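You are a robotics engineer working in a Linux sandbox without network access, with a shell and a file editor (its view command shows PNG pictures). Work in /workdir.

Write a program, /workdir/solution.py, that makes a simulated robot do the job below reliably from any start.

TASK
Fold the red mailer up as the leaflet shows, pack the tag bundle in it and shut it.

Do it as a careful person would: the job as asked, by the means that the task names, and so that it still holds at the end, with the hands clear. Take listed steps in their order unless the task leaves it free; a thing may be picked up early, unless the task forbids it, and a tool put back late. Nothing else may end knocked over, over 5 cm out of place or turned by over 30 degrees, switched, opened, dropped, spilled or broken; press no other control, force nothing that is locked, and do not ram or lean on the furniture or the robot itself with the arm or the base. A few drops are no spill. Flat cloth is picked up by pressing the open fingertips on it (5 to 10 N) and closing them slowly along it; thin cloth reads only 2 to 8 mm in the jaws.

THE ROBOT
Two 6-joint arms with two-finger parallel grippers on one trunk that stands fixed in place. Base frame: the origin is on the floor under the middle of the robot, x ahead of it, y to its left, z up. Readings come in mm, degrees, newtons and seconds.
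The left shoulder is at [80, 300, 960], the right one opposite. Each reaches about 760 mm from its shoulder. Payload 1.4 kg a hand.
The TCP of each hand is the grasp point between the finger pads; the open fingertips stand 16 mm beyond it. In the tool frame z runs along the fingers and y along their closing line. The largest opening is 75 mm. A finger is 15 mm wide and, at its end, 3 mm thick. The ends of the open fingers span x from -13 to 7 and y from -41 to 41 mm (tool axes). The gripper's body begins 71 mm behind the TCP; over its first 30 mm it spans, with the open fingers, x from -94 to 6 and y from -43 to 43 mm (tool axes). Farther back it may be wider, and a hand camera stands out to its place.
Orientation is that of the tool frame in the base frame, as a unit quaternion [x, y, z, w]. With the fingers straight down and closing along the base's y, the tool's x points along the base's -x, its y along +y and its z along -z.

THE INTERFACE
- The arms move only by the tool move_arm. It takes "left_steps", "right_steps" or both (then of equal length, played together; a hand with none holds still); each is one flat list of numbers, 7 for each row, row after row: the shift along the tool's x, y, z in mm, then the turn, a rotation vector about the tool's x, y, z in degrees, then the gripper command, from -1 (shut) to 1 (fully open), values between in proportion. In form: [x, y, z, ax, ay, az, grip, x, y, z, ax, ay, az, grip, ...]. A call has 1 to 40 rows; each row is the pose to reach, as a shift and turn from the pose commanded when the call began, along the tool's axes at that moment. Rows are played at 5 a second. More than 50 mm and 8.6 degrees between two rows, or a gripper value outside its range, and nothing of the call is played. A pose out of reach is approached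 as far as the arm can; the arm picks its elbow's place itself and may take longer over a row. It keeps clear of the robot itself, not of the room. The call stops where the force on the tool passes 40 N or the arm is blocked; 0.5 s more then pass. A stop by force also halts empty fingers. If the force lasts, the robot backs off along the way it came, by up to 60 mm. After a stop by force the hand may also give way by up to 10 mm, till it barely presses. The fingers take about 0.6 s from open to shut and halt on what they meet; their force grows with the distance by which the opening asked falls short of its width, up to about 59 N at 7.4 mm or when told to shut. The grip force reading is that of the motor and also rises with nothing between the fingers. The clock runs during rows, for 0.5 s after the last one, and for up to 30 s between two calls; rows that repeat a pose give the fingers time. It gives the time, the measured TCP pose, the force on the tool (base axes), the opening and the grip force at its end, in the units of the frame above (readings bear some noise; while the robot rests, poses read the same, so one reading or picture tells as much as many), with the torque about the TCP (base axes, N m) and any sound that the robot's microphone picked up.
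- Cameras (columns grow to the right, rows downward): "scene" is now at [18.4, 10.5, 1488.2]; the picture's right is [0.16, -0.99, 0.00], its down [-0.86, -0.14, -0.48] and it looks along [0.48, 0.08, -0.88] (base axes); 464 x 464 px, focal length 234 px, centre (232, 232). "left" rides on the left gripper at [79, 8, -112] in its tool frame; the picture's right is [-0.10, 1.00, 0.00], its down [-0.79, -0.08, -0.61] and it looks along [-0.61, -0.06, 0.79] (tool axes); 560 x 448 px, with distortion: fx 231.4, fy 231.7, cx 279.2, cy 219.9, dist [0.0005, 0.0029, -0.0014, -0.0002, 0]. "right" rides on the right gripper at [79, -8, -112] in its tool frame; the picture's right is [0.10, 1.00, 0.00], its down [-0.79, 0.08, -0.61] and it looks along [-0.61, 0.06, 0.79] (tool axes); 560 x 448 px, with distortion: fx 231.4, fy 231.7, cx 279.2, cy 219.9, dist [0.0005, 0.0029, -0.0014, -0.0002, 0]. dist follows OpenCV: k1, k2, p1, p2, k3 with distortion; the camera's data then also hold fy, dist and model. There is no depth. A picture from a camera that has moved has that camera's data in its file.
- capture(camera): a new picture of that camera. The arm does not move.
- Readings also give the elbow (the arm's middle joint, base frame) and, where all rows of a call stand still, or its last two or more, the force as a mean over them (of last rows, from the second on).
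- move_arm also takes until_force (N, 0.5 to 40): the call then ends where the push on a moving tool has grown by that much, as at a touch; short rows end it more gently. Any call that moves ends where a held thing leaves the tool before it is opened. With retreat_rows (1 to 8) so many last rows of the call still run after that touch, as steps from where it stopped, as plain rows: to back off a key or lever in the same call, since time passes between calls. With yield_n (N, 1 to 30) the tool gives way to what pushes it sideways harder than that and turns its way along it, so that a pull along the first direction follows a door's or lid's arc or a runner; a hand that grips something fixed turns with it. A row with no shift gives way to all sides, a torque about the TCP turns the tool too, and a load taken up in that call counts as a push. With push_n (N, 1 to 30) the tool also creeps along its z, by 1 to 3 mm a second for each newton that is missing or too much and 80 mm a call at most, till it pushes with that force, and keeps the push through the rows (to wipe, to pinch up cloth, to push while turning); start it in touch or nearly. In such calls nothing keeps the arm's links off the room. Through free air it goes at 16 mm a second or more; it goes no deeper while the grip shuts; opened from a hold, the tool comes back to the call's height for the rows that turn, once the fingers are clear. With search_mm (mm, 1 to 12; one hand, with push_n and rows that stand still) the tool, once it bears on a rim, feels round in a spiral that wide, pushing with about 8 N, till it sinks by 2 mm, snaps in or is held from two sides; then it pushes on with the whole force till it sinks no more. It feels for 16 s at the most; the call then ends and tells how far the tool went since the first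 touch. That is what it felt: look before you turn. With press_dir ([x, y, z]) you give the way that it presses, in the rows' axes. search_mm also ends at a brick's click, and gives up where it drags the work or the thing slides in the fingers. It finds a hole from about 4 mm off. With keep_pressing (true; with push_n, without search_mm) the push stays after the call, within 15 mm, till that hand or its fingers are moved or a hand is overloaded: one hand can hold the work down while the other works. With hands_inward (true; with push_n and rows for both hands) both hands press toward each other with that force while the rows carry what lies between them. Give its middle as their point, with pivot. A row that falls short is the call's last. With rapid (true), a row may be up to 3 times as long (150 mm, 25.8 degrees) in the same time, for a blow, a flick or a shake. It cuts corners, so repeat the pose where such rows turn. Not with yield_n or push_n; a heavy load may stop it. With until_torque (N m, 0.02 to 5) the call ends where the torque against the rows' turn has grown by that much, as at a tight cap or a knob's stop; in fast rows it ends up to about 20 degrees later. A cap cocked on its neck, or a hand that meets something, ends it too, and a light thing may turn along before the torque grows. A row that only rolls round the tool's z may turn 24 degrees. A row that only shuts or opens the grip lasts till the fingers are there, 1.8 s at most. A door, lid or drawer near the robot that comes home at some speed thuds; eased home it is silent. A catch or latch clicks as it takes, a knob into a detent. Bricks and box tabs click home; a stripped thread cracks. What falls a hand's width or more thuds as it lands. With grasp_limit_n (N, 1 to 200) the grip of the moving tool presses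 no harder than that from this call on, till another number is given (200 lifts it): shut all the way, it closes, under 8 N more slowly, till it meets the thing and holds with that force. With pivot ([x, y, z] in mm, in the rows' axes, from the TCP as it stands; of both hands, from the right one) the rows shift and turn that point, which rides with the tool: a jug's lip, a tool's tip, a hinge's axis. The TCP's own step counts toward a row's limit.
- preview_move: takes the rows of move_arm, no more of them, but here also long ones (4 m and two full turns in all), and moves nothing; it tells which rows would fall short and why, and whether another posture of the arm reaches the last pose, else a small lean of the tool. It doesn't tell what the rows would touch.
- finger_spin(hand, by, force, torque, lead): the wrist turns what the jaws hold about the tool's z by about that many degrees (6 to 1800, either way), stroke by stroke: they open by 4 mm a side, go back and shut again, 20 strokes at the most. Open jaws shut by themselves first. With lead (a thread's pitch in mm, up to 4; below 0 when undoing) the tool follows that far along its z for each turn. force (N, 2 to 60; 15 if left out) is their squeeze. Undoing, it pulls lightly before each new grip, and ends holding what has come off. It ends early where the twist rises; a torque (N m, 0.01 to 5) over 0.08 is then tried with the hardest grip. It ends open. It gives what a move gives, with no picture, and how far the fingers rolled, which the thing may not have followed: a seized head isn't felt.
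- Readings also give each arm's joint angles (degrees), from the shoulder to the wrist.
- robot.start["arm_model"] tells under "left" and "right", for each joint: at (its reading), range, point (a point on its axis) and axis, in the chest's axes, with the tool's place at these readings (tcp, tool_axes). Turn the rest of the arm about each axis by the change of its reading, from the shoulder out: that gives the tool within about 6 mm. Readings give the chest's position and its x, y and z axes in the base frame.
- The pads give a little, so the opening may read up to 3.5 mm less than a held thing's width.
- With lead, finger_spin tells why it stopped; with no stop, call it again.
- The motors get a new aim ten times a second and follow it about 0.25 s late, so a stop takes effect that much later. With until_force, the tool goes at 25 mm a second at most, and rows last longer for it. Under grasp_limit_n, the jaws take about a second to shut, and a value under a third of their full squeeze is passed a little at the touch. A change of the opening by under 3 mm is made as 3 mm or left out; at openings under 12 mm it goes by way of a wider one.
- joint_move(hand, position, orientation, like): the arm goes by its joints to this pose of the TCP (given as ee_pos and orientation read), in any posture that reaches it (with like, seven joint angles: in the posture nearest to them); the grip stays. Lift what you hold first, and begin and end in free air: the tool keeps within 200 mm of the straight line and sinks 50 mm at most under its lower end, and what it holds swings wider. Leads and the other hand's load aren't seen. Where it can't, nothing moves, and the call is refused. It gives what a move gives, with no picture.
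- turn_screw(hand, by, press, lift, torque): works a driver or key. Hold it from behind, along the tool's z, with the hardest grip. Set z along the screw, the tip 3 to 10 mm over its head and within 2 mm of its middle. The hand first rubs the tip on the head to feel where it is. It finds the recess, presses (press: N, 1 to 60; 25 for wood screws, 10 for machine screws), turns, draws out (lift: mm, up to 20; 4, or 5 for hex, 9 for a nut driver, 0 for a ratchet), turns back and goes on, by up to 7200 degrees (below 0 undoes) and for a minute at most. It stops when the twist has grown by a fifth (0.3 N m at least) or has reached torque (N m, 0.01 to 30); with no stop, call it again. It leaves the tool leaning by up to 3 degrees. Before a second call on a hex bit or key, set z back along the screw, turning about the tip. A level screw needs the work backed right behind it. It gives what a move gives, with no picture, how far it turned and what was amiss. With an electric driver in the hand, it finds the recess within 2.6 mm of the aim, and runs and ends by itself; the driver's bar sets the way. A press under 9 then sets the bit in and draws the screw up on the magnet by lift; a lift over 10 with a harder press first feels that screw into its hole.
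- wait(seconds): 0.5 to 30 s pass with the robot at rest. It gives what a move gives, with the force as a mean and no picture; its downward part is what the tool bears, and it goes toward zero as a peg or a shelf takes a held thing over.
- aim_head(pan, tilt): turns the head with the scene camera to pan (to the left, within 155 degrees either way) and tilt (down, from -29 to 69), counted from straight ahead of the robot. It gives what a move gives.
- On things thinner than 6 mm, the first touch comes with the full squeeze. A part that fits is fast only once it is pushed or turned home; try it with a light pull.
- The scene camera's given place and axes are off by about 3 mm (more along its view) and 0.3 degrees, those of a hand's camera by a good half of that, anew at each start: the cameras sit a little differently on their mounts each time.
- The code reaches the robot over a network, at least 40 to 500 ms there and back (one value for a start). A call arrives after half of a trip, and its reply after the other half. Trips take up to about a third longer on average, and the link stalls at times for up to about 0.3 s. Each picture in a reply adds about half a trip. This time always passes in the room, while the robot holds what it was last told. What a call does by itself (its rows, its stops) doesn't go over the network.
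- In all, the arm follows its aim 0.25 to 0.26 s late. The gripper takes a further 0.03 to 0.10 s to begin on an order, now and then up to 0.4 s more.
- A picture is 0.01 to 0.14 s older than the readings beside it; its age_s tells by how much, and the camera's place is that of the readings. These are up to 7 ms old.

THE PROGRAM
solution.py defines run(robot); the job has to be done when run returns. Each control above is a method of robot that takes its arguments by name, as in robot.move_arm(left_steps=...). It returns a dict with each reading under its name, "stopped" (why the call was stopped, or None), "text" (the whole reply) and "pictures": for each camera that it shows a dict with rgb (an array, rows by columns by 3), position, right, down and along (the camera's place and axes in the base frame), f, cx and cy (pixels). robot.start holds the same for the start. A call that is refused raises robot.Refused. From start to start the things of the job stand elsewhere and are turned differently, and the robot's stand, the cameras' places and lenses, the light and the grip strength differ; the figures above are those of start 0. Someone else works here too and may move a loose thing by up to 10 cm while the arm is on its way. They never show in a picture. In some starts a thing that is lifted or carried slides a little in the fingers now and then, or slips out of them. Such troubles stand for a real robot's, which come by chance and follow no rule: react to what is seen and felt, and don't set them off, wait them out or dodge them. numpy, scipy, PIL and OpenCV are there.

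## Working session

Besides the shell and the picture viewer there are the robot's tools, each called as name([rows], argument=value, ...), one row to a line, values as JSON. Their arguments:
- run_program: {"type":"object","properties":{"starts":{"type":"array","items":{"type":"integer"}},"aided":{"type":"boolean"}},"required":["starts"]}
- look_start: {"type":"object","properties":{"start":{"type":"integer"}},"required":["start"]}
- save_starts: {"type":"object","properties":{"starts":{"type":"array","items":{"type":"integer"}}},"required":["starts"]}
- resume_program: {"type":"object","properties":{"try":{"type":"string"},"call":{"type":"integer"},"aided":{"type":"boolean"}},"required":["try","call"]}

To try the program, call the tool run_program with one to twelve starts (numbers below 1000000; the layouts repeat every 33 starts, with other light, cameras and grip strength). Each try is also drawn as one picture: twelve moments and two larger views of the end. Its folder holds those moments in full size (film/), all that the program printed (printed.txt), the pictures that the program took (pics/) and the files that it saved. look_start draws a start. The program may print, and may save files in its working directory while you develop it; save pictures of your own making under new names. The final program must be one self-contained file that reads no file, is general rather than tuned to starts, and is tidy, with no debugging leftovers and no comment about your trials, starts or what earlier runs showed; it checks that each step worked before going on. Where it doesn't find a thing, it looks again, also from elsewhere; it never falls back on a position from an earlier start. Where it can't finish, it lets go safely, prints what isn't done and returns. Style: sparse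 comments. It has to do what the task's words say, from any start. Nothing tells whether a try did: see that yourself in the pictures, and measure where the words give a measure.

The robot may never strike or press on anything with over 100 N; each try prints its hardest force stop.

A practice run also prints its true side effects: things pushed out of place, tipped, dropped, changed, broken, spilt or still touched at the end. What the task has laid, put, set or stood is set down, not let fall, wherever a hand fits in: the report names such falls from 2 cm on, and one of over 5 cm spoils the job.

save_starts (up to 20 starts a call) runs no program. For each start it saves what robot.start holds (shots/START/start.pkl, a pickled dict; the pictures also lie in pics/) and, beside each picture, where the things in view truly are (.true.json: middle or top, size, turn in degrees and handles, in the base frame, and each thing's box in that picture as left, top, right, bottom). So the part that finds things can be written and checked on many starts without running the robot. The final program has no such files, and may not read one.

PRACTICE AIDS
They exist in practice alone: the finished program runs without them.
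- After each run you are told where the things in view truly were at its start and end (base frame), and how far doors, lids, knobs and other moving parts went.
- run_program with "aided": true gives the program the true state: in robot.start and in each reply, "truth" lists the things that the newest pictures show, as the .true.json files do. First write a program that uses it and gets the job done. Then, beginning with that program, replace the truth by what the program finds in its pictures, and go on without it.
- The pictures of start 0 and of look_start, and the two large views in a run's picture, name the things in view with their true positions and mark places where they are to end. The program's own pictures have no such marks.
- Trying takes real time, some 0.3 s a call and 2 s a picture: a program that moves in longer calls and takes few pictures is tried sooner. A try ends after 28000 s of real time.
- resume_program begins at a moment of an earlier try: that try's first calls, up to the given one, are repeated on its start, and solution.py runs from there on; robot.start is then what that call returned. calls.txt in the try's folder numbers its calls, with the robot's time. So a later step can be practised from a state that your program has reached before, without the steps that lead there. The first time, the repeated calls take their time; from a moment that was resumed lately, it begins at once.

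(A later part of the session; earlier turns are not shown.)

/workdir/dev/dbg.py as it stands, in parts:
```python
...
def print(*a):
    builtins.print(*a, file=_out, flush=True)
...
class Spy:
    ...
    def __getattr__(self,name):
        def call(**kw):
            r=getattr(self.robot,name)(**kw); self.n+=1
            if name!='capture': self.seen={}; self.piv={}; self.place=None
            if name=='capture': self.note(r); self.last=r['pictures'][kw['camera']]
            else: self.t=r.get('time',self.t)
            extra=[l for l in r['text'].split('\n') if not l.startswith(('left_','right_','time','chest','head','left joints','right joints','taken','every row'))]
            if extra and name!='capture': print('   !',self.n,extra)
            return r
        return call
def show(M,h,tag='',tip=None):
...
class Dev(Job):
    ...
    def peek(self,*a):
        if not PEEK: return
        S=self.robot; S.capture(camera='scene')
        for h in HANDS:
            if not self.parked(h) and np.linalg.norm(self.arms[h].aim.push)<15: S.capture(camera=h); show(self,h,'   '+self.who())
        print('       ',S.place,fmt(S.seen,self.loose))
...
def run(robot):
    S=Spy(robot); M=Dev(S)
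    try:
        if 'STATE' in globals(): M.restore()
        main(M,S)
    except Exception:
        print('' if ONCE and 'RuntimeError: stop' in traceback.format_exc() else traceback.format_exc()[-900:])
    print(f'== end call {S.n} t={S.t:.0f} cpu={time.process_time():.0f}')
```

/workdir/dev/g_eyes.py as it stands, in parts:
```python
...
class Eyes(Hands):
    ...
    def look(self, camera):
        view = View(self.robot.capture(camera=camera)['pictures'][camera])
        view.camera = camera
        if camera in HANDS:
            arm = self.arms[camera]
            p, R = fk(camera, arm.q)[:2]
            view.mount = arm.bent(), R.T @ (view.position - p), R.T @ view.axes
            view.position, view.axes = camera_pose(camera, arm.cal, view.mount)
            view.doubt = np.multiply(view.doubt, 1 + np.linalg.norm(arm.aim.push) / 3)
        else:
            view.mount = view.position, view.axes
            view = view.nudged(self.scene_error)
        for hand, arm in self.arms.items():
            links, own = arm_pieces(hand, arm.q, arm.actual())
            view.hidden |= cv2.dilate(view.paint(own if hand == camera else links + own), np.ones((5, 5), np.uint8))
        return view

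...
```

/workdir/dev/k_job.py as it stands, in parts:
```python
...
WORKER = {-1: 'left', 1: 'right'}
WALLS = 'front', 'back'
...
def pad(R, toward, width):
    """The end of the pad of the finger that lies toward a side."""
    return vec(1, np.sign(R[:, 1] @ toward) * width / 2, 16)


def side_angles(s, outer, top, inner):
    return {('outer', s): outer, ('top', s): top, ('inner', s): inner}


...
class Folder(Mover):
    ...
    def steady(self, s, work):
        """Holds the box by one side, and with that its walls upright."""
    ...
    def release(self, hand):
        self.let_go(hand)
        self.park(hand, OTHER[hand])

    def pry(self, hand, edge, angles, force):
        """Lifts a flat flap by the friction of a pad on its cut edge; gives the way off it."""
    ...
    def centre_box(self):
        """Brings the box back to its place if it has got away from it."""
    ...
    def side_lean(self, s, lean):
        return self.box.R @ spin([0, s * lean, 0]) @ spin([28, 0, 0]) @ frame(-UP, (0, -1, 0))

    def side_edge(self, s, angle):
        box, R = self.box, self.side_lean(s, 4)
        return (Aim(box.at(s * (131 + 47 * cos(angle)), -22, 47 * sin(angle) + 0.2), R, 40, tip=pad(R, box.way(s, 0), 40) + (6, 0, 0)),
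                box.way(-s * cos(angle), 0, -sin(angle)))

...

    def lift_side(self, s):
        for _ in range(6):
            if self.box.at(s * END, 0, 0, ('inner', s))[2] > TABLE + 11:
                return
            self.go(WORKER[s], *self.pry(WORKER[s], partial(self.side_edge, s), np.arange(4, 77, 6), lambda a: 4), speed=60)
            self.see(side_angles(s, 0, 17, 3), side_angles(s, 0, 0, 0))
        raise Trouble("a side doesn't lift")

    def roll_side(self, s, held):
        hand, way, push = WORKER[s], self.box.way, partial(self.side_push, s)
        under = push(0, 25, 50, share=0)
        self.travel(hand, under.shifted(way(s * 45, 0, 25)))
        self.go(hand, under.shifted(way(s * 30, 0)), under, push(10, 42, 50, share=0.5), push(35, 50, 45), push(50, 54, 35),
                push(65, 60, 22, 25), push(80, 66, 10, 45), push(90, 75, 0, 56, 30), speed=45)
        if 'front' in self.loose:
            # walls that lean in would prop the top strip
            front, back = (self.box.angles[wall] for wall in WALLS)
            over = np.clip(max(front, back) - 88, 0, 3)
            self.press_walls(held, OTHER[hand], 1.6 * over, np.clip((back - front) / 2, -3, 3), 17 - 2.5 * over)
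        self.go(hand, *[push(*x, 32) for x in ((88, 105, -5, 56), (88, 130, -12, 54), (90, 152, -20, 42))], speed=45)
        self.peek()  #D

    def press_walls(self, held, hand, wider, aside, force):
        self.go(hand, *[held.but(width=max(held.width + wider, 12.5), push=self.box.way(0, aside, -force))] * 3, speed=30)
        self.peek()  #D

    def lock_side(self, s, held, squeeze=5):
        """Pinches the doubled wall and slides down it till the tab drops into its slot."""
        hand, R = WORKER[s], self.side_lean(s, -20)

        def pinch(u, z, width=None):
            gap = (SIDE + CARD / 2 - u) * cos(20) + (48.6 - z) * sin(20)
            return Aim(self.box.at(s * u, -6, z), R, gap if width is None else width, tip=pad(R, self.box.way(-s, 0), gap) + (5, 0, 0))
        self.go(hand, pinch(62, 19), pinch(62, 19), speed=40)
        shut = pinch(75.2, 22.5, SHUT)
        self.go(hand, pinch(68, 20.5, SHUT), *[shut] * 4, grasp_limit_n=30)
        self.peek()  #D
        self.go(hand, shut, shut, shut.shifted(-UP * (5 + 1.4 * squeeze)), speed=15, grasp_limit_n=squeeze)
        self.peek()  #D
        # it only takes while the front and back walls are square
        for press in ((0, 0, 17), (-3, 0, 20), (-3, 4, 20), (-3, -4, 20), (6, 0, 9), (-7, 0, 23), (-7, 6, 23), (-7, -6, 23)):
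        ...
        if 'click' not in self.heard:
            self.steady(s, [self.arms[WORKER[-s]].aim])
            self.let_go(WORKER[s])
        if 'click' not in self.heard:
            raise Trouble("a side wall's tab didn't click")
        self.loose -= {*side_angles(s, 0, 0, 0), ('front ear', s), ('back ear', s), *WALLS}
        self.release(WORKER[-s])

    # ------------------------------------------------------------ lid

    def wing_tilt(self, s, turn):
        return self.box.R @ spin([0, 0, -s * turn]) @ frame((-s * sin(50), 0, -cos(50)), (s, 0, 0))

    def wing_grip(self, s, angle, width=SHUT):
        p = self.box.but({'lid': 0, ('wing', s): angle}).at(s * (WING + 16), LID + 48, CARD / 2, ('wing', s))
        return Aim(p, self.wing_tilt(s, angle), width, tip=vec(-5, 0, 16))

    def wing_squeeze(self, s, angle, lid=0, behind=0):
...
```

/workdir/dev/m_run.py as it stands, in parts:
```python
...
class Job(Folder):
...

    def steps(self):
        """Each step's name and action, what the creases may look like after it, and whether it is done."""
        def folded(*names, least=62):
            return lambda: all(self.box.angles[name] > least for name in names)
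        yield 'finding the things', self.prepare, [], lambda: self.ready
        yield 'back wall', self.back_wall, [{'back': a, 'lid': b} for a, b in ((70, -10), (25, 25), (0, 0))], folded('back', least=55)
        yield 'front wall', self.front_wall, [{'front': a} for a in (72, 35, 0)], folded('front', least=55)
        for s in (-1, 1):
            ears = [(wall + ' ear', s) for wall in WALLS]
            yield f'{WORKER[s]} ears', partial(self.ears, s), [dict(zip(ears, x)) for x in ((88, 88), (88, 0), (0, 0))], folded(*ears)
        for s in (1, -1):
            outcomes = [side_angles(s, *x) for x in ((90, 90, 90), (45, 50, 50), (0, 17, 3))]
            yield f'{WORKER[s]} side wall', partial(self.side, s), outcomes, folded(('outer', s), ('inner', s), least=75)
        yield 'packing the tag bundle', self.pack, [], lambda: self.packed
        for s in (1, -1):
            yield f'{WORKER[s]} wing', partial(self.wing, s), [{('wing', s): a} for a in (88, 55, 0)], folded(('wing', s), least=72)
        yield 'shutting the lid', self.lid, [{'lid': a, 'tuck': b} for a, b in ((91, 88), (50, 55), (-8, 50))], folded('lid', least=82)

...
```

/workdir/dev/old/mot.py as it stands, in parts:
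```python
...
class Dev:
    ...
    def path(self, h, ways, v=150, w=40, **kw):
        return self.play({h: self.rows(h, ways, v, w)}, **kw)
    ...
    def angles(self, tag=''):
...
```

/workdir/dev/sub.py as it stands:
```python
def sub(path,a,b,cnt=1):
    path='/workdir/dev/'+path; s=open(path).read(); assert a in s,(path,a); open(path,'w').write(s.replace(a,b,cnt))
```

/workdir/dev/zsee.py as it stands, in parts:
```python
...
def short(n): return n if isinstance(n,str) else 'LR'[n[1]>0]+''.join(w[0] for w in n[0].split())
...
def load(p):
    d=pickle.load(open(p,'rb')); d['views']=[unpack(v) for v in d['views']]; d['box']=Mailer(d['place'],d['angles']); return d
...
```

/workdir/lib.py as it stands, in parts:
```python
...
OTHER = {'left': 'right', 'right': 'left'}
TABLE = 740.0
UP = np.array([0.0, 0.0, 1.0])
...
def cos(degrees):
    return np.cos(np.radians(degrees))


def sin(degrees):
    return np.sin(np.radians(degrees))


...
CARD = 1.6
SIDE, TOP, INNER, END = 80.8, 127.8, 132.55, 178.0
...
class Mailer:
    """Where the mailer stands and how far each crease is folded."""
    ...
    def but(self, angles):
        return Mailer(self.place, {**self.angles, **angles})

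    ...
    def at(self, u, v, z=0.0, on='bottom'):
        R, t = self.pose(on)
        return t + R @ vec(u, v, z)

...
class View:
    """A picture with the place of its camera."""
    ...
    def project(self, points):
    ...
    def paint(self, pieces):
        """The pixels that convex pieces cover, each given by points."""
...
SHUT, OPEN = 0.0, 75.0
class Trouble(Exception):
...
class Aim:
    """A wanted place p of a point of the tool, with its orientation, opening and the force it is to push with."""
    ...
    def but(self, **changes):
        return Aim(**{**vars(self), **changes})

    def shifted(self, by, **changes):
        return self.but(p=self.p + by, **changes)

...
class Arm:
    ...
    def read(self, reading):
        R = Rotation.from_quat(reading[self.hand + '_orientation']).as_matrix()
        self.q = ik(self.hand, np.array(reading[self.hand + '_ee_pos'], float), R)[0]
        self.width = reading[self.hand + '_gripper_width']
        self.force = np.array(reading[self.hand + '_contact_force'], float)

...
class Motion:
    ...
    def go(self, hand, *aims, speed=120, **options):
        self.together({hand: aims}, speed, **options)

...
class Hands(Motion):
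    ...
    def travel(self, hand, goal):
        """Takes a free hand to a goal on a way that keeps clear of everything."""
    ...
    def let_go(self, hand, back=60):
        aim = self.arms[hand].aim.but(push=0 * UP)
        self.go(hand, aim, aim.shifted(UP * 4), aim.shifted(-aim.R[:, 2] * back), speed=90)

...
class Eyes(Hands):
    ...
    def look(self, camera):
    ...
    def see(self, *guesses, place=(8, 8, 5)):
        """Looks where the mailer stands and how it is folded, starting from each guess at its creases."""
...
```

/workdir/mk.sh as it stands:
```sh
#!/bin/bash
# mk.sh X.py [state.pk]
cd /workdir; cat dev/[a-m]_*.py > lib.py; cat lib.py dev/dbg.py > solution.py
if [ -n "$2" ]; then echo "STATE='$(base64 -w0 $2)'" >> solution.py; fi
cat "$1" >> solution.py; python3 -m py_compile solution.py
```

```bash
cd /workdir && cat dev/h_move.py && cat o l
```

```text
# ---------------------------------------------------------------- moving the blank and the bundle about

SPOTS = [vec(u, v, CARD) for u, v in ((-104, 0), (104, 0), (0, 138), (0, 0), (0, -66), (-155, 0), (155, 0), (0, 203))]
BLANK = card_points(Mailer((0, 0, 0)))[::2] - TABLE * UP
GRIP_STYLES = [(tilt, turn, flip) for tilt in (0, 10, 20, 30, 40) for turn in (0, 180) for flip in (1, -1)]


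def blank_points(place):
    return BLANK @ spin([0, 0, place[2]]).T + vec(*place[:2], TABLE)


def places_between(*stops, step=12):
    path = [stops[0]]
    for a, b in zip(stops, stops[1:]):
        count = int((np.linalg.norm((b - a)[:2]) + 2.4 * abs(b[2] - a[2])) / step) + 1
        path += [a + (b - a) * (i + 1) / count for i in range(count)]
    return path


def outward(hand, p):
    """The bearing and distance of a point from a shoulder."""
    x, y = (p - shoulder(hand))[:2]
    return np.degrees(np.arctan2(y, x)), np.hypot(x, y)


def leaning(hand, p, tilt):
    """The shut fingers on a point, the hand leaning toward its shoulder."""
    out = outward(hand, p)[0]
    R = frame(pointing(out - 15 * SIGN[hand], tilt), -pointing(out, 90))
    return Aim(p, R, tip=lowest_tip(R))


def bundle_grip(bundle, style, lift=0.0, width=OPEN):
    tilt, turn, flip = style
    R = bundle.R @ spin([0, 0, turn]) @ frame(vec(-sin(tilt), 0, -cos(tilt)), vec(flip, 0, 0))
    return Aim(bundle.origin + UP * (7 + lift) + R[:, 2] * (8, 8, 0), R, width, tip=lowest_tip(R) * (1, 0, 1))


class Mover(Eyes):
    @property
    def first_place(self):
        """Where the left hand reaches the tip of the flat lid."""
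        return vec(max(380, self.table.front + 52), 110, 0)

    @property
    def edge_place(self):
        """Where the front wall sticks out over the table's edge."""
        return vec(self.table.front + 79, 100, -80) if self.table.front < 345 else vec(self.table.front + 73, 100, -90)

    @property
    def bench_place(self):
        return vec(max(410, self.table.front + 54), max(75, self.table.right + 220), -90)

    def blank_room(self, place, bundle):
        points = blank_points(place)
        return min(self.table.leaflet_gap(points), points[:, 0].min() - 130, self.table.margin(Mailer(place).at(0, 45)) - 25,
                   99 if bundle is None else bundle.gap(points))

    def route(self, bundle):
        """Places along which the flat blank gets to the first place, and whether they have room enough."""
        start, goal = self.box.place, self.first_place
        turn = -wrap(start[2])
        goals = [vec(*goal[:2], start[2] + t) for t in (turn, turn - 360 * np.sign(turn))[:1 + (abs(turn) > 120)]]
        needed = min(self.blank_room(start, bundle) - 3, self.blank_room(goal, bundle) - 3, 18)

        def options():
            yield from ((start, end) for end in goals)
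            for dx, dy in ((0, 0), (0, 40), (-30, 40), (0, 80), (30, 40), (-30, 90), (30, 90), (0, 130), (-40, 140), (-30, 0), (0, -40)):
                for end in goals:
                    x, y = goal[:2] + (dx, dy)
                    yield from ((start, vec(x, y, start[2]), end), (start, vec(x, y, end[2]), end),
                                (start, vec(x, y, start[2]), vec(x, y, end[2]), end))

        def room(stops):
            return min(self.blank_room(place, bundle) for place in places_between(*stops, step=25))
        stops = choose(options(), room, needed, -np.inf)
        return stops, room(stops) >= needed

    def shove_plan(self, path):
        """Fingertips of both hands on the flat blank along a path of its places, or None."""
        checked = [Mailer(path[i]) for i in np.linspace(0, len(path) - 1, 5).astype(int)]
        things = None if self.bundle is None else self.bundle.points()
        best = 2, None
        for spots in ((a, b) for a in SPOTS for b in SPOTS if np.linalg.norm(a - b) > 145):
            points = [[blank.at(*spot) for spot in spots] for blank in checked]
            far = [max(outward(hand, p[k])[1] for p in points) for k, hand in enumerate(HANDS)]
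            if max(far) > 640 or min(min(a[1] - b[1] - 10, *map(self.table.margin, (a, b))) for a, b in points) < 12:
                continue
            tilts = [np.clip((d - 440) / 3.6, 12, 44) for d in far]
            aims = [[leaning(hand, p[k], tilts[k]) for k, hand in enumerate(HANDS)] for p in points]
            best = max(best, (min(min(self.room('left', [a], b, things), self.room('right', [b], a, things)) for a, b in aims),
                              (spots, tilts)), key=lambda x: x[0])
            if best[0] > 12:
                break
        if best[1]:
            return {hand: [leaning(hand, Mailer(place).at(*spot), tilt) for place in path]
                    for hand, spot, tilt in zip(HANDS, *best[1])}

    def drag(self, rows, force):
        """Presses fingertips down, takes along what lies under them, and lifts them."""
        self.together({h: [r[0].shifted(UP * 3), r[0].but(push=-UP * 4), r[0].but(push=-UP * force)] for h, r in rows.items()}, 50)
        pulls = {}
        for hand, aims in rows.items():
            ways = np.gradient([a.p for a in aims], axis=0)
            ways /= np.linalg.norm(ways, axis=1, keepdims=True) + 0.5
            drawn = [a.but(push=force * (0.55 * way - UP)) for a, way in zip(aims, ways)]
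            pulls[hand] = drawn + [drawn[-1], aims[-1].but(push=-force * UP)]
        self.together(pulls, 80)
        self.together({hand: [aims[-1], aims[-1].shifted(UP * 30)] for hand, aims in rows.items()}, 60)

    def bring_blank(self):
        """Shoves and turns the flat blank to the first place."""
        for _ in range(16):
            blank = self.box
            miss = self.first_place - blank.place
            if np.abs(miss[:2]).max() < 15 and abs(wrap(miss[2])) < 7:
                return self.park()
            *stops, end = self.route(self.bundle)[0]
            past = end - stops[-1]
            path = places_between(*stops, end + np.clip(past / 2, (-4, -4, -8), (4, 4, 8)))
            plans = (self.shove_plan(path[:count]) for count in dict.fromkeys(min(n, len(path)) for n in (16, 12, 9, 6, 3)))
            rows = next(filter(None, plans), None) or self.pull_plan()
            for hand in HANDS:
                if hand not in rows or self.room(OTHER[hand], [rows.get(OTHER[hand], rows[hand])[0]], alone=False) < 10:
                    self.park(hand)
            for hand, aims in rows.items():
                self.travel(hand, aims[0].shifted(UP * 30))
            if apart(self.see(), blank) < 8:
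                self.drag(rows, 14)
                self.box = blank.at_place(path[len(next(iter(rows.values()))) - 1] if len(rows) == 2 else (*self.first_place[:2], blank.place[2]))
                self.see(place=(15, 15, 12))
        raise Trouble("the flat mailer doesn't go to its place")

    def pull_plan(self):
        """One fingertip draws the blank to where both hands reach it."""
        start, end = self.box.at(0, 25, CARD), self.box.at_place((*self.first_place[:2], self.box.place[2])).at(0, 25, CARD)
        hand = min(HANDS, key=lambda h: outward(h, start)[1])
        tilt = np.clip((outward(hand, start)[1] - 440) / 3.6, 12, 44)
        return {hand: [leaning(hand, start + (end - start) * t, tilt) for t in np.linspace(0, 1, int(np.linalg.norm(end - start) / 12) + 2)]}

    def bundle_room(self, bundle):
        """How far a bundle stays from where the mailer is going to be worked on."""
        blanks = [blank_points(place) for place in places_between(self.first_place, self.edge_place, step=50)]
        side = np.mgrid[-75:76:15, -245:1:15, 0:1].reshape(3, -1).T + vec(*self.bench_place[:2], TABLE)
        return bundle.gap(np.vstack(blanks + [side, blank_points(self.bench_place)]))

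    def clear_bundle(self):
        """Puts the bundle aside if it lies in the way of the folding."""
        for _ in range(3):
            bundle = self.bundle or self.find_bundle()
            if (bundle.gap(card_points(self.box)) > 3 and self.bundle_room(bundle) > 8 and self.route(bundle)[1]
                    and outward('right', bundle.origin)[1] < 625):
                return self.park()
            table, card = self.table, card_points(self.box)

            def merit(place):
                gaps = (self.bundle_room(place), place.gap(card), table.leaflet_gap(place.points()) - 15, table.margin(place.origin) - 15,
                        place.origin[1] - table.right - 30 * abs(sin(place.place[2])))
                return min(*gaps, 30) + min(gaps) / 10 - max(outward('right', place.origin)[1] - 520, 0) / 6 - apart(place, bundle) / 100
            places = [Bundle((x, y, turn)) for x in np.arange(table.front + 60, table.front + 400, 25)
                      for y in table.right + vec(42, 65, 90) for turn in (0, 25, 55, 90)]
            places = sorted(places, key=merit, reverse=True)[:14]
            places = [place for place in places[:8] if self.route(place)[1]] + places
            if not any(self.carry_bundle(place) for place in places):
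                self.drag_bundle(places[0].origin)
            self.park()
            self.see()
            self.find_bundle()

    def in_box(self, bundle):
        u, v, _ = self.box.local(bundle.origin)
        return self.box.angles['outer', 1] > 80 and abs(u) < SIDE and abs(v) < WALL

    def way_over_table(self, goal):
        """Places and heights that take the bundle, low over the table, to its goal or to the side of the box."""
        start, stops = self.bundle.place, [goal.place]
        if self.in_box(self.bundle):
            return [(self.bundle, 6)]
        if self.in_box(goal):
            u, v, _ = self.box.local(self.bundle.origin)
            stops = [vec(*self.box.at(u, v)[:2], bundle.place[2])
                     for u, v, bundle in ((max(u, 195), v, self.bundle), (195, -8, goal), (168, -8, goal))]
        places = [Bundle(place) for place in places_between(start, *stops, step=35)]
        walls = card_points(self.box)
        walls = walls[np.abs(walls[:, 2] - TABLE - 25) < 18]
        low = 12 if not len(walls) or min(place.gap(walls) for place in places[1:]) > 6 else 56
        return [(place, low) for place in places]

    def way_down(self, start, goal):
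        """Places and heights that take the bundle on to its goal, only just over the box's wall."""
        if not self.in_box(goal):
            return [(goal, 6), (goal, 0)]
        stops = [] if self.in_box(start) else [(155, -10, 58), (90, -8, 58), (25, -5, 57), (0, -2, 54)]
        return [(Bundle(goal.place + (*self.box.way(u, v)[:2], 0)), up) for u, v, up in stops + [(0, 0, 7), (0, 0, CARD)]]

    def carry_plan(self, goal):
        """A style of grip and the goal, turned either way round, that the right arm reaches all the way; or None."""
        card = card_points(self.box, ['bottom'])
        card = card[card[:, 2] > TABLE + 4]

        def room(plan):
            style, end = plan
            ends = [bundle_grip(self.bundle, style, 60), bundle_grip(end, style, 56)]
            if self.room('right', ends) < 4:
                return self.gaps.min()
            stops = [(self.bundle, 0)] + self.way_over_table(end) + self.way_down(self.bundle, end)
            way = [bundle_grip(place, style, up, 58) for place, up in stops]
            # over the box, the hand may nudge the open lid
            spare = [-4 if not self.in_box(place) else 3 if up > 30 else 13 for place, up in stops]
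            return min(self.room('right', ends + way), *(hand_gap(aim, card).min(initial=99) + x for aim, x in zip(way, spare)))
        goals = [Bundle(goal.like(self.bundle).place + (0, 0, turn)) for turn in (0, 180, -180)]
        goals = [end for end in goals if abs(end.place[2] - self.bundle.place[2]) < 140]
        plan = choose(((style, end) for style in GRIP_STYLES for end in goals), room, 8, -np.inf)
        return plan if room(plan) >= 4 else None

    def carry_bundle(self, goal):
        """Takes the bundle to a place on the table or in the box; False if the arm can't."""
        hand = 'right'
        for _ in range(4):
            plan = self.carry_plan(goal)
            if plan is None:
                return False
            style, goal = plan
            self.travel(hand, bundle_grip(self.bundle, style, 60))
            expected, self.bundle = self.bundle, search_bundle(self.look(hand), self.bundle.origin) or self.find_bundle()
            self.bundled()  #D
            self.bundle = self.bundle.like(expected)
            if apart(self.bundle, expected) < 9 and not self.parked(hand):
                break
        else:
            raise Trouble("the tag bundle doesn't lie still")
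        start, box, way = self.bundle, self.box, self.way_over_table(goal)
        grasp = bundle_grip(start, style, CARD, 66) if self.in_box(start) else bundle_grip(start, style)
        self.go(hand, grasp.shifted(UP * 45), grasp, speed=80)
        self.go(hand, *[grasp.but(width=SHUT)] * 6, grasp_limit_n=20)
        self.check_hold()
        self.bundle = None
        self.go(hand, *[bundle_grip(place, style, up, SHUT) for place, up in way])
        if self.in_box(goal):
            goal = Bundle(goal.place + self.see().place - box.place)
        *way, over, put = (bundle_grip(place, style, up, SHUT) for place, up in way[-1:] + self.way_down(start, goal))
        self.check_hold()
        self.go(hand, *way)
        self.check_hold()
        self.go(hand, over, put.but(push=-UP * 3), speed=50)
        self.go(hand, *[put.but(width=61)] * 3, put.shifted(UP * 20, width=61), put.shifted(UP * 55, width=61), speed=80)
        self.bundle = goal
        return True

    def check_hold(self):
        if not 48 < self.arms['right'].width < 60:
            raise Trouble("the tag bundle isn't in the fingers")

    def drag_bundle(self, goal):
        """Draws the bundle over the table with a fingertip on its top."""
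        hand = 'right'
        for _ in range(4):
            bundle = self.bundle
            along = np.clip((shoulder(hand) - bundle.origin) @ bundle.R[:, 0] / 10, -25, 25) * bundle.R[:, 0]
            start, end = (p + along + UP * Bundle.SIZE[2] for p in (bundle.origin, goal))

            def fingertip(p, roll, azimuth):
                out, far = outward(hand, p)
                tilt = np.clip((max(far, outward(hand, start)[1] - 60) - 430) / 4, 20, 64)
                R = frame(pointing(out + azimuth, tilt), -pointing(out + azimuth, 90)) @ spin([0, 0, roll])
                return Aim(p, R, tip=lowest_tip(R))
            path = np.linspace(start, end, int(np.linalg.norm(end - start) / 12) + 2)
            ways = ([fingertip(p, roll, azimuth) for p in path] for azimuth in (0, 20, 35) for roll in (0, 90, -90, 45, -45))
            rows = choose(ways, lambda aims: self.room(hand, aims[::3], card=card_points(self.box)))
            self.travel(hand, rows[0].shifted(UP * 35))
            self.bundle = search_bundle(self.look(hand), bundle.origin) or search_bundle(self.look('scene')) or bundle
            self.bundled()  #D
            if np.linalg.norm(self.bundle.origin - bundle.origin) < 10:
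                self.drag({hand: rows}, 7)
                self.bundle = Bundle((*goal[:2], bundle.place[2]))
                return
        raise Trouble("the tag bundle doesn't lie still")
#!/bin/bash
cd /workdir; d=$(ls -dt runs/* | head -1); echo $d; cat $d/out.txt
#!/bin/bash
# l RUN N : tail of each start's log
for d in runs/$1_*; do echo "#### $d"; grep -v '^   *\[\|^[0-9]*    \|sights' $d/out.txt | tail -${2:-8} | cut -c1-${3:-175}; done
```

```bash
cd /workdir && sed -n 225,245p runs/090_start3/calls.txt | cut -c1-200; cat runs/090_start3/printed.txt | head; cat dev/zsee.py; cat sheet.py; cat dev/a_kin.py | head -40
```

```text
225 473.0 s move_arm
226 473.4 s capture
227 474.0 s capture
228 474.5 s capture
229 476.1 s move_arm
230 478.2 s move_arm
231 478.6 s capture
232 479.1 s capture
233 479.6 s capture
234 482.4 s move_arm
235 482.8 s capture
236 483.4 s capture
237 483.9 s capture
238 486.0 s move_arm
239 486.3 s capture
240 486.9 s capture
241 488.6 s move_arm
242 488.9 s capture
243 489.5 s capture
244 491.4 s move_arm
245 491.7 s capture
import sys,pickle; sys.path.insert(0,'/workdir')
from lib import *
np.set_printoptions(precision=1,suppress=True,linewidth=200)
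def short(n): return n if isinstance(n,str) else 'LR'[n[1]>0]+''.join(w[0] for w in n[0].split())
def unpack(d):
    v=View(dict(rgb=cv2.imdecode(d['jpg'],1),right=d['axes'][:,0],down=d['axes'][:,1],along=d['axes'][:,2],position=d['position'],f=d['focal'][0],fy=d['focal'][1],cx=d['centre'][0],cy=d['centre'][1],dist=d['dist']))
    v.hidden=np.unpackbits(d['hidden'])[:v.red.size].reshape(v.red.shape); v.camera=d['camera']; return v
def load(p):
    d=pickle.load(open(p,'rb')); d['views']=[unpack(v) for v in d['views']]; d['box']=Mailer(d['place'],d['angles']); return d
def draw(v,m,size=420):
    img=v.rgb.astype(np.uint8).copy(); px=v.project(card_points(m)); c=np.nanmean(px,0); r=max(np.nanmax(np.abs(px-c))*1.25,30); r=min(r,300); k=size/(2*r)
    A=np.array([[k,0,size/2-k*c[0]],[0,k,size/2-k*c[1]]]); img=cv2.warpAffine(np.clip(img*1.5,0,255).astype(np.uint8),A,(size,size),flags=cv2.INTER_CUBIC)
    for p in outline(v,m)[2]: cv2.circle(img,tuple((A@np.r_[p,1]).astype(int)),1,(0,255,255),-1)
    return img
if __name__=='__main__':
    d=load(sys.argv[1]); ims=[]
    for g in d['guesses'] or [{}]:
        f=Fit(d['views'],d['box'].but(g),d['doubt']); print({short(k):a for k,a in g.items()},f.mailer.place,f'{f.share:.2f}/{f.matched} cover {f.merit():.3f}',' '.join(f'{short(k)}={f.mailer.angles[k]:.0f}' for k in CREASES if k in d['loose']))
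        ims.append(np.vstack([draw(v,f.mailer,320) for v in f.views]))
    print(d['true'],{short(k):a for k,a in d['seen'].items() if k in d['loose']})
    cv2.imwrite('v/a.png',np.hstack(ims)[...,::-1])
import sys,glob,pickle,cv2,numpy as np,os
# usage: sheet.py run names... [-c cols] [-s scale] [-r x0,y0,x1,y1]
a=sys.argv[1:]; opt={'-c':3,'-s':1.0,'-r':None,'-o':'v/a.png'}
for k in list(opt):
    if k in a:
        i=a.index(k); opt[k]=a[i+1]; del a[i:i+2]
run=f'runs/{a[0]}' if os.path.isdir(f'runs/{a[0]}') else sorted(glob.glob(f'runs/{a[0]}*'))[-1] if a[0]!='last' else sorted(glob.glob('runs/*'))[-1]
ims=[]
for n in a[1:]:
    fs=sorted(glob.glob(f'{run}/{n}.pkl'),key=os.path.getmtime) or sorted(glob.glob(f'{run}/{n}.png')) or sorted(glob.glob(f'{run}/pics/{n}.png'))
    fs.sort()
    for f in fs:
        im=pickle.load(open(f,'rb'))[0]['rgb'][:,:,::-1].copy() if f.endswith('pkl') else cv2.imread(f)
        if im.shape[:2]==(448,560):
            im=cv2.rotate(im,cv2.ROTATE_180)
            if opt['-r']:
                x0,y0,x1,y1=map(int,opt['-r'].split(',')); im=im[y0:y1,x0:x1]
        elif im.shape[:2]==(464,464): im=cv2.resize(im[110:334,92:372],(560,448),interpolation=cv2.INTER_CUBIC)
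        if ims: im=cv2.resize(im,ims[0].shape[1::-1],interpolation=cv2.INTER_CUBIC)
        else: im=cv2.resize(im,None,fx=float(opt['-s']),fy=float(opt['-s']),interpolation=cv2.INTER_CUBIC)
        im=cv2.convertScaleAbs(im,alpha=1.45)
        cv2.putText(im,os.path.basename(f)[:-4],(4,16),0,0.55,(0,255,255),2)
        ims.append(im)
c=min(int(opt['-c']),len(ims))
while len(ims)%c: ims.append(ims[0]*0)
cv2.imwrite(opt['-o'],np.vstack([np.hstack(ims[i:i+c]) for i in range(0,len(ims),c)]))
import copy
from contextlib import suppress
from functools import partial

import cv2
import numpy as np
from scipy.ndimage import maximum_filter1d
from scipy.optimize import least_squares
from scipy.spatial import ConvexHull
from scipy.spatial.transform import Rotation

HANDS = ('left', 'right')
SIGN = {'left': 1.0, 'right': -1.0}
OTHER = {'left': 'right', 'right': 'left'}
TABLE = 740.0
UP = np.array([0.0, 0.0, 1.0])

# ---------------------------------------------------------------- arms

LIMITS = np.array([[-148, 173], [-88, 118], [2, 175], [-88, 88], [2, 178], [-118, 118]], float)
ZERO = np.array([0, 0, 13.77, -13.77, 90, 0])
UPPER, FORE, LINK = 264.0, 252.25, 74.0
WRIST = np.array([-44.0, 0.0, -166.3])
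STIFF = np.array([340, 430, 300, 18, 18, 16.0])  # N m / rad
FLEX = 0.2  # share of a joint's give that its motor doesn't read
# joint offsets, shoulder shift and tilt, camera shift and turn
CAL_MEAN = np.array([0, 0.25, 0.1, 0, 0, 0, 0, 0, -1.5, 0.1, -0.85, 0, 0, 0, 0, 0, 0])
CAL_SD = np.array([0.5, 0.5, 0.5, 2.5, 2.5, 2.5, 12, 8, 3, 0.3, 0.4, 1.5, 1.5, 2, 0.2, 0.2, 0.2])


def vec(*a):
    return np.array(a, float)


def cos(degrees):
    return np.cos(np.radians(degrees))


def sin(degrees):
    return np.sin(np.radians(degrees))
```

```bash
cd /workdir && python3 - <<'E'
import sys; sys.path.insert(0,'dev')
from sub import sub
sub('g_eyes.py',"""        view = View(self.robot.capture(camera=camera)['pictures'][camera])
""","""        reply = self.robot.capture(camera=camera)
        self.heard += reply['text']
        view = View(reply['pictures'][camera])
""")
sub('dbg.py',"""            if extra and name!='capture': print('   !',self.n,extra)
""","""            if extra and name!='capture': print('   !',self.n,extra)
            if name=='capture' and 'heard' in r['text']: print('   ! capture',self.n,[l for l in extra if 'heard' in l]); self.M.heard+=r['text']
""")
sub('dbg.py',"S=Spy(robot); M=Dev(S)","S=Spy(robot); M=S.M=Dev(S)")
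E
cat > dev/x3.py <<'E'
USE_TRUTH=False; ONCE=True; STOP=5
E
./mk.sh dev/x3.py runs/086_start3/state5.pk; ls runs/086_start2/pics | tail -8; ls runs/086_start3/pics | tail -5;  ls runs/086_start18/pics | tail -5; ls runs/090_start3/pics | tail -8
```

```text
244_right.json
244_right.png
247_scene.json
247_scene.png
248_left.json
248_left.png
249_right.json
249_right.png
264_scene.png
265_left.json
265_left.png
266_right.json
266_right.png
260_scene.png
261_left.json
261_left.png
262_right.json
262_right.png
307_right.json
307_right.png
310_scene.json
310_scene.png
311_left.json
311_left.png
312_right.json
312_right.png
```

resume_program(try="086_start3", call=204, aided=true)

```text
start 3: the program ran to its end; ended at 500 s after 39 calls; force stops 0; side effects: none; picture: runs/092_start3/film.png
truly, at the start (base frame, mm): red mailer middle [401.0, 114.0, 741.0], turned -94.0 degrees; tag bundle middle [529.0, -128.0, 751.0], turned 156.0 degrees; red mailer inside top [405.0, 114.0, 742.0], turned -94.0 degrees; red mailer left front ear middle [341.0, 217.0, 741.0], turned to -0.0 degrees (shut 90.0, open 0.0); red mailer left outer wall middle [409.0, 218.0, 741.0], turned to -0.0 degrees (shut 90.0, open 0.0); red mailer front wall middle [332.0, 119.0, 741.0], turned to 0.0 degrees (shut 90.0, open 0.0); red mailer left wall top middle [411.0, 244.0, 741.0], turned to -0.0 degrees (shut 90.0, open 0.0); red mailer left inner wall middle [413.0, 269.0, 741.0], turned to 0.0 degrees (shut 90.0, open 0.0); red mailer left back ear middle [476.0, 207.0, 741.0], turned to 0.0 degrees (shut 90.0, open 0.0); red mailer back wall middle [470.0, 109.0, 741.0], turned to -0.0 degrees (shut 90.0, open 0.0); red mailer right front ear middle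 [326.0, 22.0, 741.0], turned to -0.0 degrees (shut 90.0, open 0.0); red mailer right outer wall middle [393.0, 10.0, 741.0], turned to -0.0 degrees (shut 90.0, open 0.0); red mailer left lid wing middle [547.0, 193.0, 741.0], turned to 0.0 degrees (shut 90.0, open 0.0); red mailer lid middle [539.0, 104.0, 741.0], turned to -0.0 degrees (shut 90.0, open 0.0); red mailer right wall top middle [391.0, -16.0, 741.0], turned to -0.0 degrees (shut 90.0, open 0.0); red mailer right back ear middle [461.0, 12.0, 741.0], turned to 0.0 degrees (shut 90.0, open 0.0)
truly, at the end (base frame, mm): red mailer middle [414.0, 73.0, 741.0], turned -90.0 degrees; tag bundle middle [549.0, -128.0, 751.0], turned -92.0 degrees; red mailer inside top [418.0, 73.0, 742.0], turned -90.0 degrees; red mailer left inner wall middle [413.0, 229.0, 742.0], turned to -0.0 degrees (shut 90.0, open 0.0); red mailer left lid wing middle [478.0, 163.0, 831.0], turned to 0.0 degrees (shut 90.0, open 0.0); red mailer left front ear middle [387.0, 151.0, 763.0], turned to 92.2 degrees (shut 90.0, open 0.0); red mailer left outer wall middle [414.0, 178.0, 741.0], turned to 1.0 degrees (shut 90.0, open 0.0)
truly, parts that move: red mailer left front ear turns from 90 (shut) to 0 (open) degrees: -0 at the start, -0 to 98.5 on the way, 92.2 at the end; red mailer left outer wall turns from 90 (shut) to 0 (open) degrees: -0 at the start, -0 to 1.1 on the way, 1 at the end; red mailer front wall turns from 90 (shut) to 0 (open) degrees: 0 at the start, 0 to 92.5 on the way, 89.2 at the end; red mailer left wall top turns from 90 (shut) to 0 (open) degrees: -0 at the start, -0 to 0.2 on the way, 0.2 at the end; red mailer left inner wall turns from 90 (shut) to 0 (open) degrees: 0 at the start, 0 to 0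 on the way, -0 at the end; red mailer left back ear turns from 90 (shut) to 0 (open) degrees: 0 at the start, 0 to 95.7 on the way, 90.5 at the end; red mailer back wall turns from 90 (shut) to 0 (open) degrees: -0 at the start, -0 to 90.2 on the way, 87.6 at the end; red mailer right front ear turns from 90 (shut) to 0 (open) degrees: -0 at the start, -0 to 91.1 on the way, 89.4 at the end
```

```bash
cd /workdir && ./o | cut -c1-170 | tail -30
```

```text
runs/092_start3
== 5 right side wall call 204 t=434 cpu=1
 207 steady sl [411.  73. -90.] e[1.  0.1 0.1] 0.90/418 front=54 back=53 lid=-17 Lfe=101/92 Lbe=91 Ro=-1 Rt=-2 Ri=4 Rfe=91 Rbe=90
 211 steady sl [411.  74. -90.] e[0.2 0.6 0.1] 0.92/391 front=93 back=90 lid=-18 Lfe=101/95 Lbe=91 Ro=-1 Rt=-1? Ri=4? Rfe=101/91 Rbe=92
 218 lift_side slr [411.  72. -90.] e[ 0.8 -0.9 -0.1] 0.95/540 front=93 back=90 lid=-19 Lfe=100/95 Lbe=98/92 Ro=-1 Rt=23 Ri=6 Rfe=107/91 Rbe=100/90
223    press_walls l at[-75.5  -2.   36.8] err[ 0.6 -1.9  2.6] push[  1.8  -0.4 -12.7] F[  0.2   1.7 -10.3] w18.6
224    press_walls r at[50.4 -7.2 62.4] err[ 1.3 -1.2  2.3] push[-2.8  1.7 -8.6] F[-3.2  2.6 -1.4] w56.4
        [414.  72. -90.] front=89 back=87 lid=-19 Lfe=96 Lbe=93 Ro=90 Rt=53 Ri=16 Rfe=91 Rbe=90
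227    roll_side l at[-75.5  -2.   36.8] err[ 0.6 -2.   2.5] push[  1.8  -0.1 -12.8] F[ -0.9  -0.  -10.4] w18.6
228    roll_side r at[54.8 -8.1 18.9] err[-5.7 -2.1 -2.2] push[ 1.8  0.4 -4. ] F[-3.4  2.7 -2.4] w42.3
        [414.  72. -90.] front=89 back=87 lid=-19 Lfe=96 Lbe=93 Ro=90 Rt=103 Ri=42 Rfe=90 Rbe=90
232    lock_side l at[-75.3  -2.   36.8] err[ 0.7 -2.   2.5] push[  1.5  -0.2 -12.7] F[-0.3 -0.4 -9.7] w18.6
233    lock_side r at[72.7 -3.6 26.5] err[-2.5  2.4  4. ] push[ 0.5  1.1 -4.1] F[-3.7  2.3 -3.6] w11.7
        [414.  73. -90.] front=89 back=87 lid=-19 Lfe=98 Lbe=95 Ro=90 Rt=69 Ri=111 Rfe=90 Rbe=90
   ! 234 ['heard: click']
236    lock_side l at[-75.3  -1.8  36.7] err[ 0.8 -1.7  2.4] push[  1.2  -0.5 -12.3] F[-0.9 -0.1 -9.7] w18.6
237    lock_side r at[75.2 -2.8 22.2] err[-0.   3.2 11.7] push[  1.    3.1 -14.5] F[  3.4   1.4 -13.7] w13.8
        [414.  73. -90.] front=89 back=87 lid=-19 Lfe=98 Lbe=96 Ro=90 Rt=88 Ri=93 Rfe=90 Rbe=90
 243 attempt s [411.  73. -90.] e[ 0.6 -0.7  0.4] 0.98/349 lid=-19? Lfe=100/92 Lbe=94?
The mailer is packed and shut.
== end call 243 t=499 cpu=2
```

```bash
cd /workdir && ls runs/086_start2/*.pk runs/086_start3/see2[2-9]*.pk runs/086_start18/see2[2-9]*.pk | tr '\n' ' '; cat > dev/ztab.py <<'E'
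import sys; sys.path.insert(0,'/workdir/dev')
from zsee import *
ims=[]
for p in sys.argv[1:]:
    d=load('runs/'+p); m=Mailer(*d['fit']); row=[]
    print(p,d['who'],{short(k):round(a) for k,a in d['seen'].items() if k in d['loose']})
    for v in d['views'][:3]:
        c=v.project(m.at(55,0,15)); r=np.linalg.norm(v.project(m.at(55,60,15))-c); size=300; k=size/(2*r)
        A=np.array([[k,0,size/2-k*c[0]],[0,k,size/2-k*c[1]]]); row.append(cv2.warpAffine(np.clip(v.rgb*1.4,0,255).astype(np.uint8),A,(size,size),flags=cv2.INTER_CUBIC))
    while len(row)<3: row.append(row[0]*0)
    ims.append(np.vstack(row))
cv2.imwrite('v/a.png',np.hstack(ims)[...,::-1])
E
python3 dev/ztab.py 086_start2/see222.pk 086_start3/see236.pk 086_start18/see236.pk 090_start3/see268.pk 092_start3/see243.pk
```

```text
runs/086_start18/see236.pk runs/086_start18/see241.pk runs/086_start2/see004.pk runs/086_start2/see027.pk runs/086_start2/see033.pk runs/086_start2/see039.pk runs/086_start2/see042.pk runs/086_start2/see069.pk runs/086_start2/see073.pk runs/086_start2/see084.pk runs/086_start2/see088.pk runs/086_start2/see096.pk runs/086_start2/see102.pk runs/086_start2/see105.pk runs/086_start2/see109.pk runs/086_start2/see116.pk runs/086_start2/see119.pk runs/086_start2/see123.pk runs/086_start2/see132.pk runs/086_start2/see140.pk runs/086_start2/see143.pk runs/086_start2/see147.pk runs/086_start2/see154.pk runs/086_start2/see161.pk runs/086_start2/see165.pk runs/086_start2/see168.pk runs/086_start2/see172.pk runs/086_start2/see179.pk runs/086_start2/see186.pk runs/086_start2/see190.pk runs/086_start2/see193.pk runs/086_start2/see197.pk runs/086_start2/see204.pk runs/086_start2/see222.pk runs/086_start2/see227.pk runs/086_start2/state0.pk runs/086_start2/state1.pk runs/086_start2/state2.pk runs/086_start2/state3.pk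 runs/086_start2/state4.pk runs/086_start2/state5.pk runs/086_start3/see236.pk runs/086_start3/see241.pk 086_start2/see222.pk steady {'Lfe': 108, 'Lbe': 107, 'Rt': 52, 'Ri': 95, 'Ro': 88, 'Rfe': 90, 'back': 92, 'front': 91, 'Rbe': 90, 'lid': -18}
086_start3/see236.pk steady {'Lfe': 93, 'Lbe': 90, 'Rt': 50, 'Ri': 83, 'Ro': 87, 'Rfe': 90, 'front': 92, 'Rbe': 90, 'back': 88, 'lid': -19}
086_start18/see236.pk steady {'Lbe': 92, 'Lfe': 96, 'Rt': 87, 'Ri': 92, 'Ro': 89, 'Rfe': 90, 'Rbe': 89, 'back': 92, 'front': 84, 'lid': -19}
090_start3/see268.pk steady {'Lfe': 97, 'Lbe': 92, 'Rt': 88, 'Ri': 91, 'Ro': 90, 'Rfe': 90, 'front': 92, 'back': 88, 'Rbe': 90, 'lid': -19}
092_start3/see243.pk attempt {'Lfe': 92}
```

View /workdir/v/a.png

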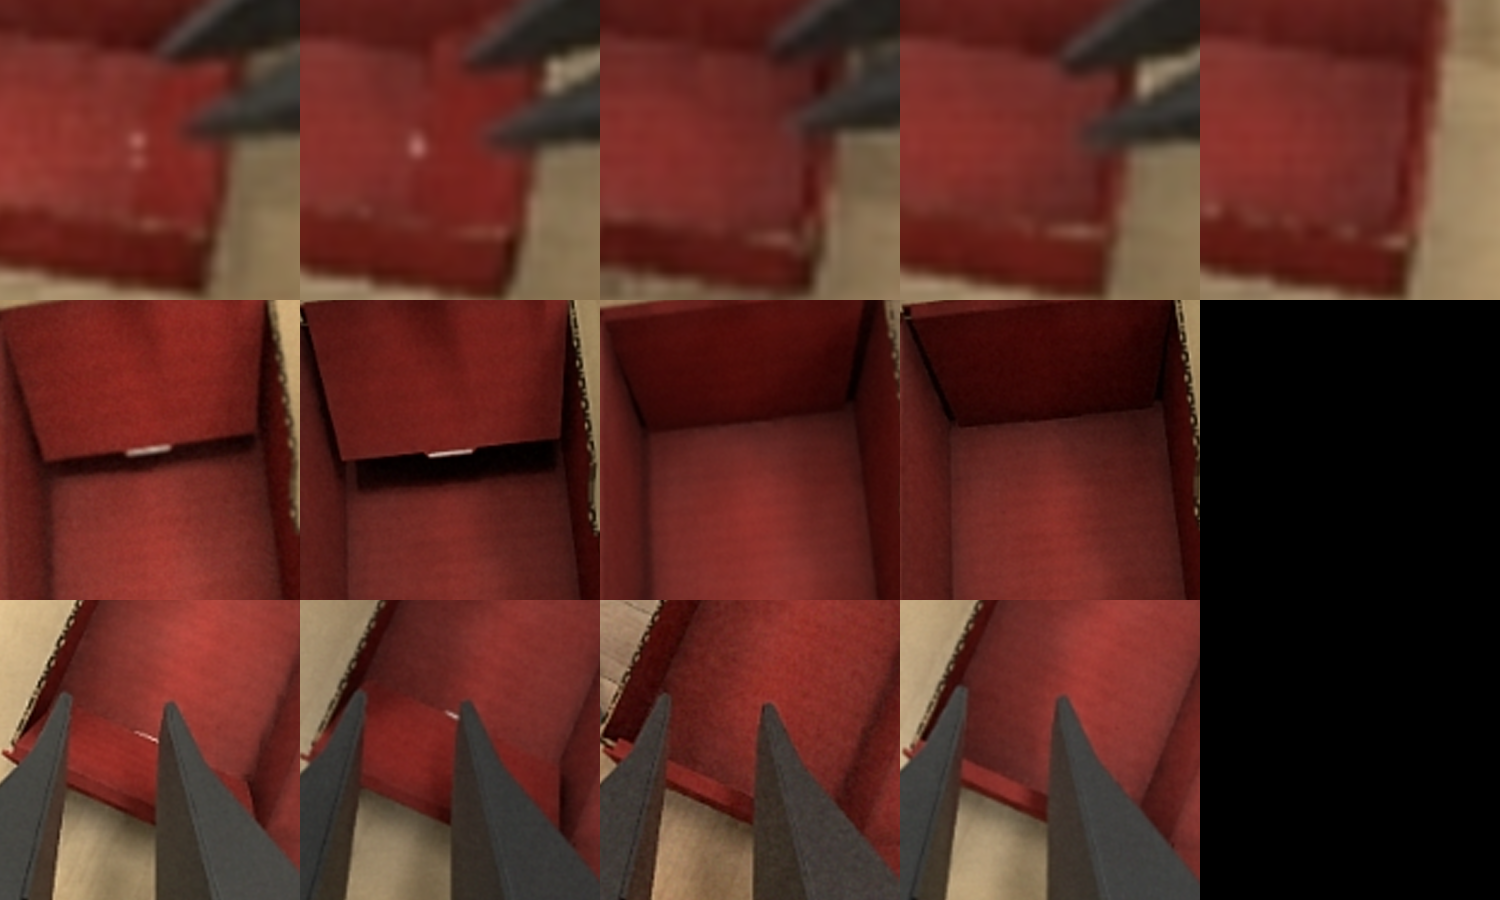

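```bash
cd /workdir && python3 - <<'E'
import sys; sys.path.insert(0,'dev')
from sub import sub
s=open('dev/k_job.py').read()
a=s.index("    def lift_side(self, s):"); b=s.index("    # ------------------------------------------------------------ lid\n")
new='''    def lift_side(self, s):
        for _ in range(6):
            if self.box.at(s * END, 0, 0, ('inner', s))[2] > TABLE + 11 or self.box.angles['outer', s] > 30:
                return
            self.go(WORKER[s], *self.pry(WORKER[s], partial(self.side_edge, s), np.arange(4, 77, 6), lambda a: 4), speed=60)
            self.see(side_angles(s, 0, 17, 3), side_angles(s, 0, 0, 0))
        raise Trouble("a side doesn't lift")

    def roll_side(self, s, held, ease):
        hand, way, push = WORKER[s], self.box.way, partial(self.side_push, s)
        if self.box.angles['outer', s] < 75:
            under = push(0, 25, 50, share=0)
            self.travel(hand, under.shifted(way(s * 45, 0, 25)))
            self.go(hand, under.shifted(way(s * 30, 0)), under, push(10, 42, 50, share=0.5), push(35, 50, 45), push(50, 54, 35),
                    push(65, 60, 22, 25), push(80, 66, 10, 45), push(90, 75, 0, 56, 30), speed=45)
        else:
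            self.travel(hand, push(90, 75, 0, 56, 30, 0).shifted(UP * 20))
        if 'front' in self.loose:
            # walls that lean in would prop the top strip
            front, back = (self.box.angles[wall] for wall in WALLS)
            over = np.clip(max(front, back) - 88, 0, 3) + ease
            self.press_walls(held, OTHER[hand], 1.6 * over, np.clip((back - front) / 2, -3, 3), 17 - 2.5 * over)
        self.go(hand, *[push(*x, 32) for x in ((88, 105, -5, 56), (88, 130, -12, 54), (90, 152, -20, 42))], speed=45)
        self.peek()  #D

    def press_walls(self, held, hand, wider, aside, force):
        self.go(hand, *[held.but(width=max(held.width + wider, 12.5), push=self.box.way(0, aside, -force))] * 3, speed=30)
        self.peek()  #D

    def lock_side(self, s, held):
        """Pinches the doubled wall and slides down it till the tab drops into its slot; whether it has."""
        hand, R = WORKER[s], self.side_lean(s, -20)

        def pinch(u, z, width=None):
            gap = (SIDE + CARD / 2 - u) * cos(20) + (48.6 - z) * sin(20)
            return Aim(self.box.at(s * u, -6, z), R, gap if width is None else width, tip=pad(R, self.box.way(-s, 0), gap) + (5, 0, 0))
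        self.heard, shut = '', pinch(75.2, 22.5, SHUT)
        self.go(hand, pinch(62, 19), pinch(62, 19), speed=40)
        self.go(hand, pinch(68, 20.5, SHUT), *[shut] * 4, grasp_limit_n=30)
        self.peek()  #D
        for squeeze, down in ((5, 12), (18, 21)):
            if 'click' not in self.heard:
                self.go(hand, shut, shut, shut.shifted(-UP * down), speed=15, grasp_limit_n=squeeze)
                self.peek()  #D
            # it only takes while the front and back walls are square
            for press in ((0, 0, 17), (-3, 0, 20), (-3, 4, 20), (-3, -4, 20), (6, 0, 9), (0, 0, 14), (-7, 0, 23)):
                if 'click' not in self.heard and 'front' in self.loose:
                    self.press_walls(held, OTHER[hand], *press)
        self.go(hand, shut.shifted(-UP * 5), *[shut.shifted(-UP * 5, width=34)] * 3, grasp_limit_n=200)
        self.let_go(hand)
        return 'click' in self.heard or not self.tab_shows(s)

    def tab_shows(self, s):
        """Whether the holding hand's camera sees a side's white tab out of its slot."""
        view = self.look(WORKER[-s])
        sweep = np.array([self.box.at(s * u, v, z) for u, z in ((72, 3), (48, 3), (28, 30), (36, 40)) for v in (-7, 7)])
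        green = view.rgb[..., 1][view.paint([sweep]) > view.hidden]
        return len(green) < 100 or (green > 1.7 * np.median(green) + 30).sum() > 6

    def side(self, s):
        self.centre_box()
        self.loose |= set(side_angles(s, 0, 0, 0))
        push = partial(self.side_push, s)
        self.steady(-s, [self.side_edge(s, 76)[0], push(90, 75, 0, 56, 30), push(90, 152, -20, 42, 32), push(90, 180, -20, 12, 25)])
        held = self.arms[WORKER[-s]].aim
        self.lift_side(s)
        for ease in (0, 1, -1):
            self.roll_side(s, held, ease)
            self.box = self.box.but({**side_angles(s, 90, 90, 90), ('front ear', s): 90, ('back ear', s): 90})
            if self.lock_side(s, held):
                self.loose -= {*side_angles(s, 0, 0, 0), ('front ear', s), ('back ear', s), *WALLS}
                return self.release(WORKER[-s])
            self.press_walls(held, WORKER[-s], 0, 0, 17)
            self.see(side_angles(s, 88, 55, 85), side_angles(s, 60, 50, 60))
        raise Trouble("a side wall's tab doesn't go into its slot")

'''
open('dev/k_job.py','w').write(s[:a]+new+s[b:])
sub('m_run.py',"""            yield f'{WORKER[s]} side wall', partial(self.side, s), outcomes, folded(('outer', s), ('inner', s), least=75)
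""","""            yield f'{WORKER[s]} side wall', partial(self.side, s), outcomes, partial(self.locked, s)
""")
sub('m_run.py',"""    def steps(self):""","""    def locked(self, s):
        return ('inner', s) not in self.loose and min(self.box.angles['outer', s], self.box.angles['inner', s]) > 75

    def steps(self):""")
E
./mk.sh dev/x1.py; cat > dev/ztab.py <<'E'
import sys; sys.path.insert(0,'/workdir/dev')
from zsee import *
import glob
for p in sys.argv[1:]:
    d=load(p); m=Mailer(*d['fit']); 
    for v in d['views'][1:]:
        s=1 if v.camera=='left' else -1
        if m.angles['outer',s]<75: continue
        sweep = np.array([m.at(s * u, vv, z) for u, z in ((72, 3), (48, 3), (28, 30), (36, 40)) for vv in (-7, 7)])
        g=v.rgb[...,1][v.paint([sweep])>v.hidden]
        if len(g): print(p,d['who'],v.camera,len(g),np.median(g),np.sort(g)[-12::3],(g>1.7*np.median(g)+30).sum())
E
python3 dev/ztab.py runs/086_start2/see222.pk runs/086_start3/see236.pk runs/086_start18/see236.pk runs/090_start3/see268.pk runs/086_start{5,22,13}/see2[3-7]*.pk
```

```text
runs/086_start2/see222.pk steady left 462 30.0 [ 95.  98. 103. 113.] 30
runs/086_start3/see236.pk steady left 469 6.0 [110. 115. 120. 125.] 46
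runs/086_start18/see236.pk steady left 460 31.0 [34. 34. 35. 35.] 0
runs/090_start3/see268.pk steady left 480 30.0 [34. 34. 34. 34.] 0
runs/086_start13/see254.pk steady left 426 32.0 [37. 37. 37. 37.] 0
runs/086_start13/see259.pk steady left 430 35.0 [39. 39. 39. 39.] 0
runs/086_start13/see278.pk lift_side left 1308 6.0 [44. 47. 51. 56.] 18
```

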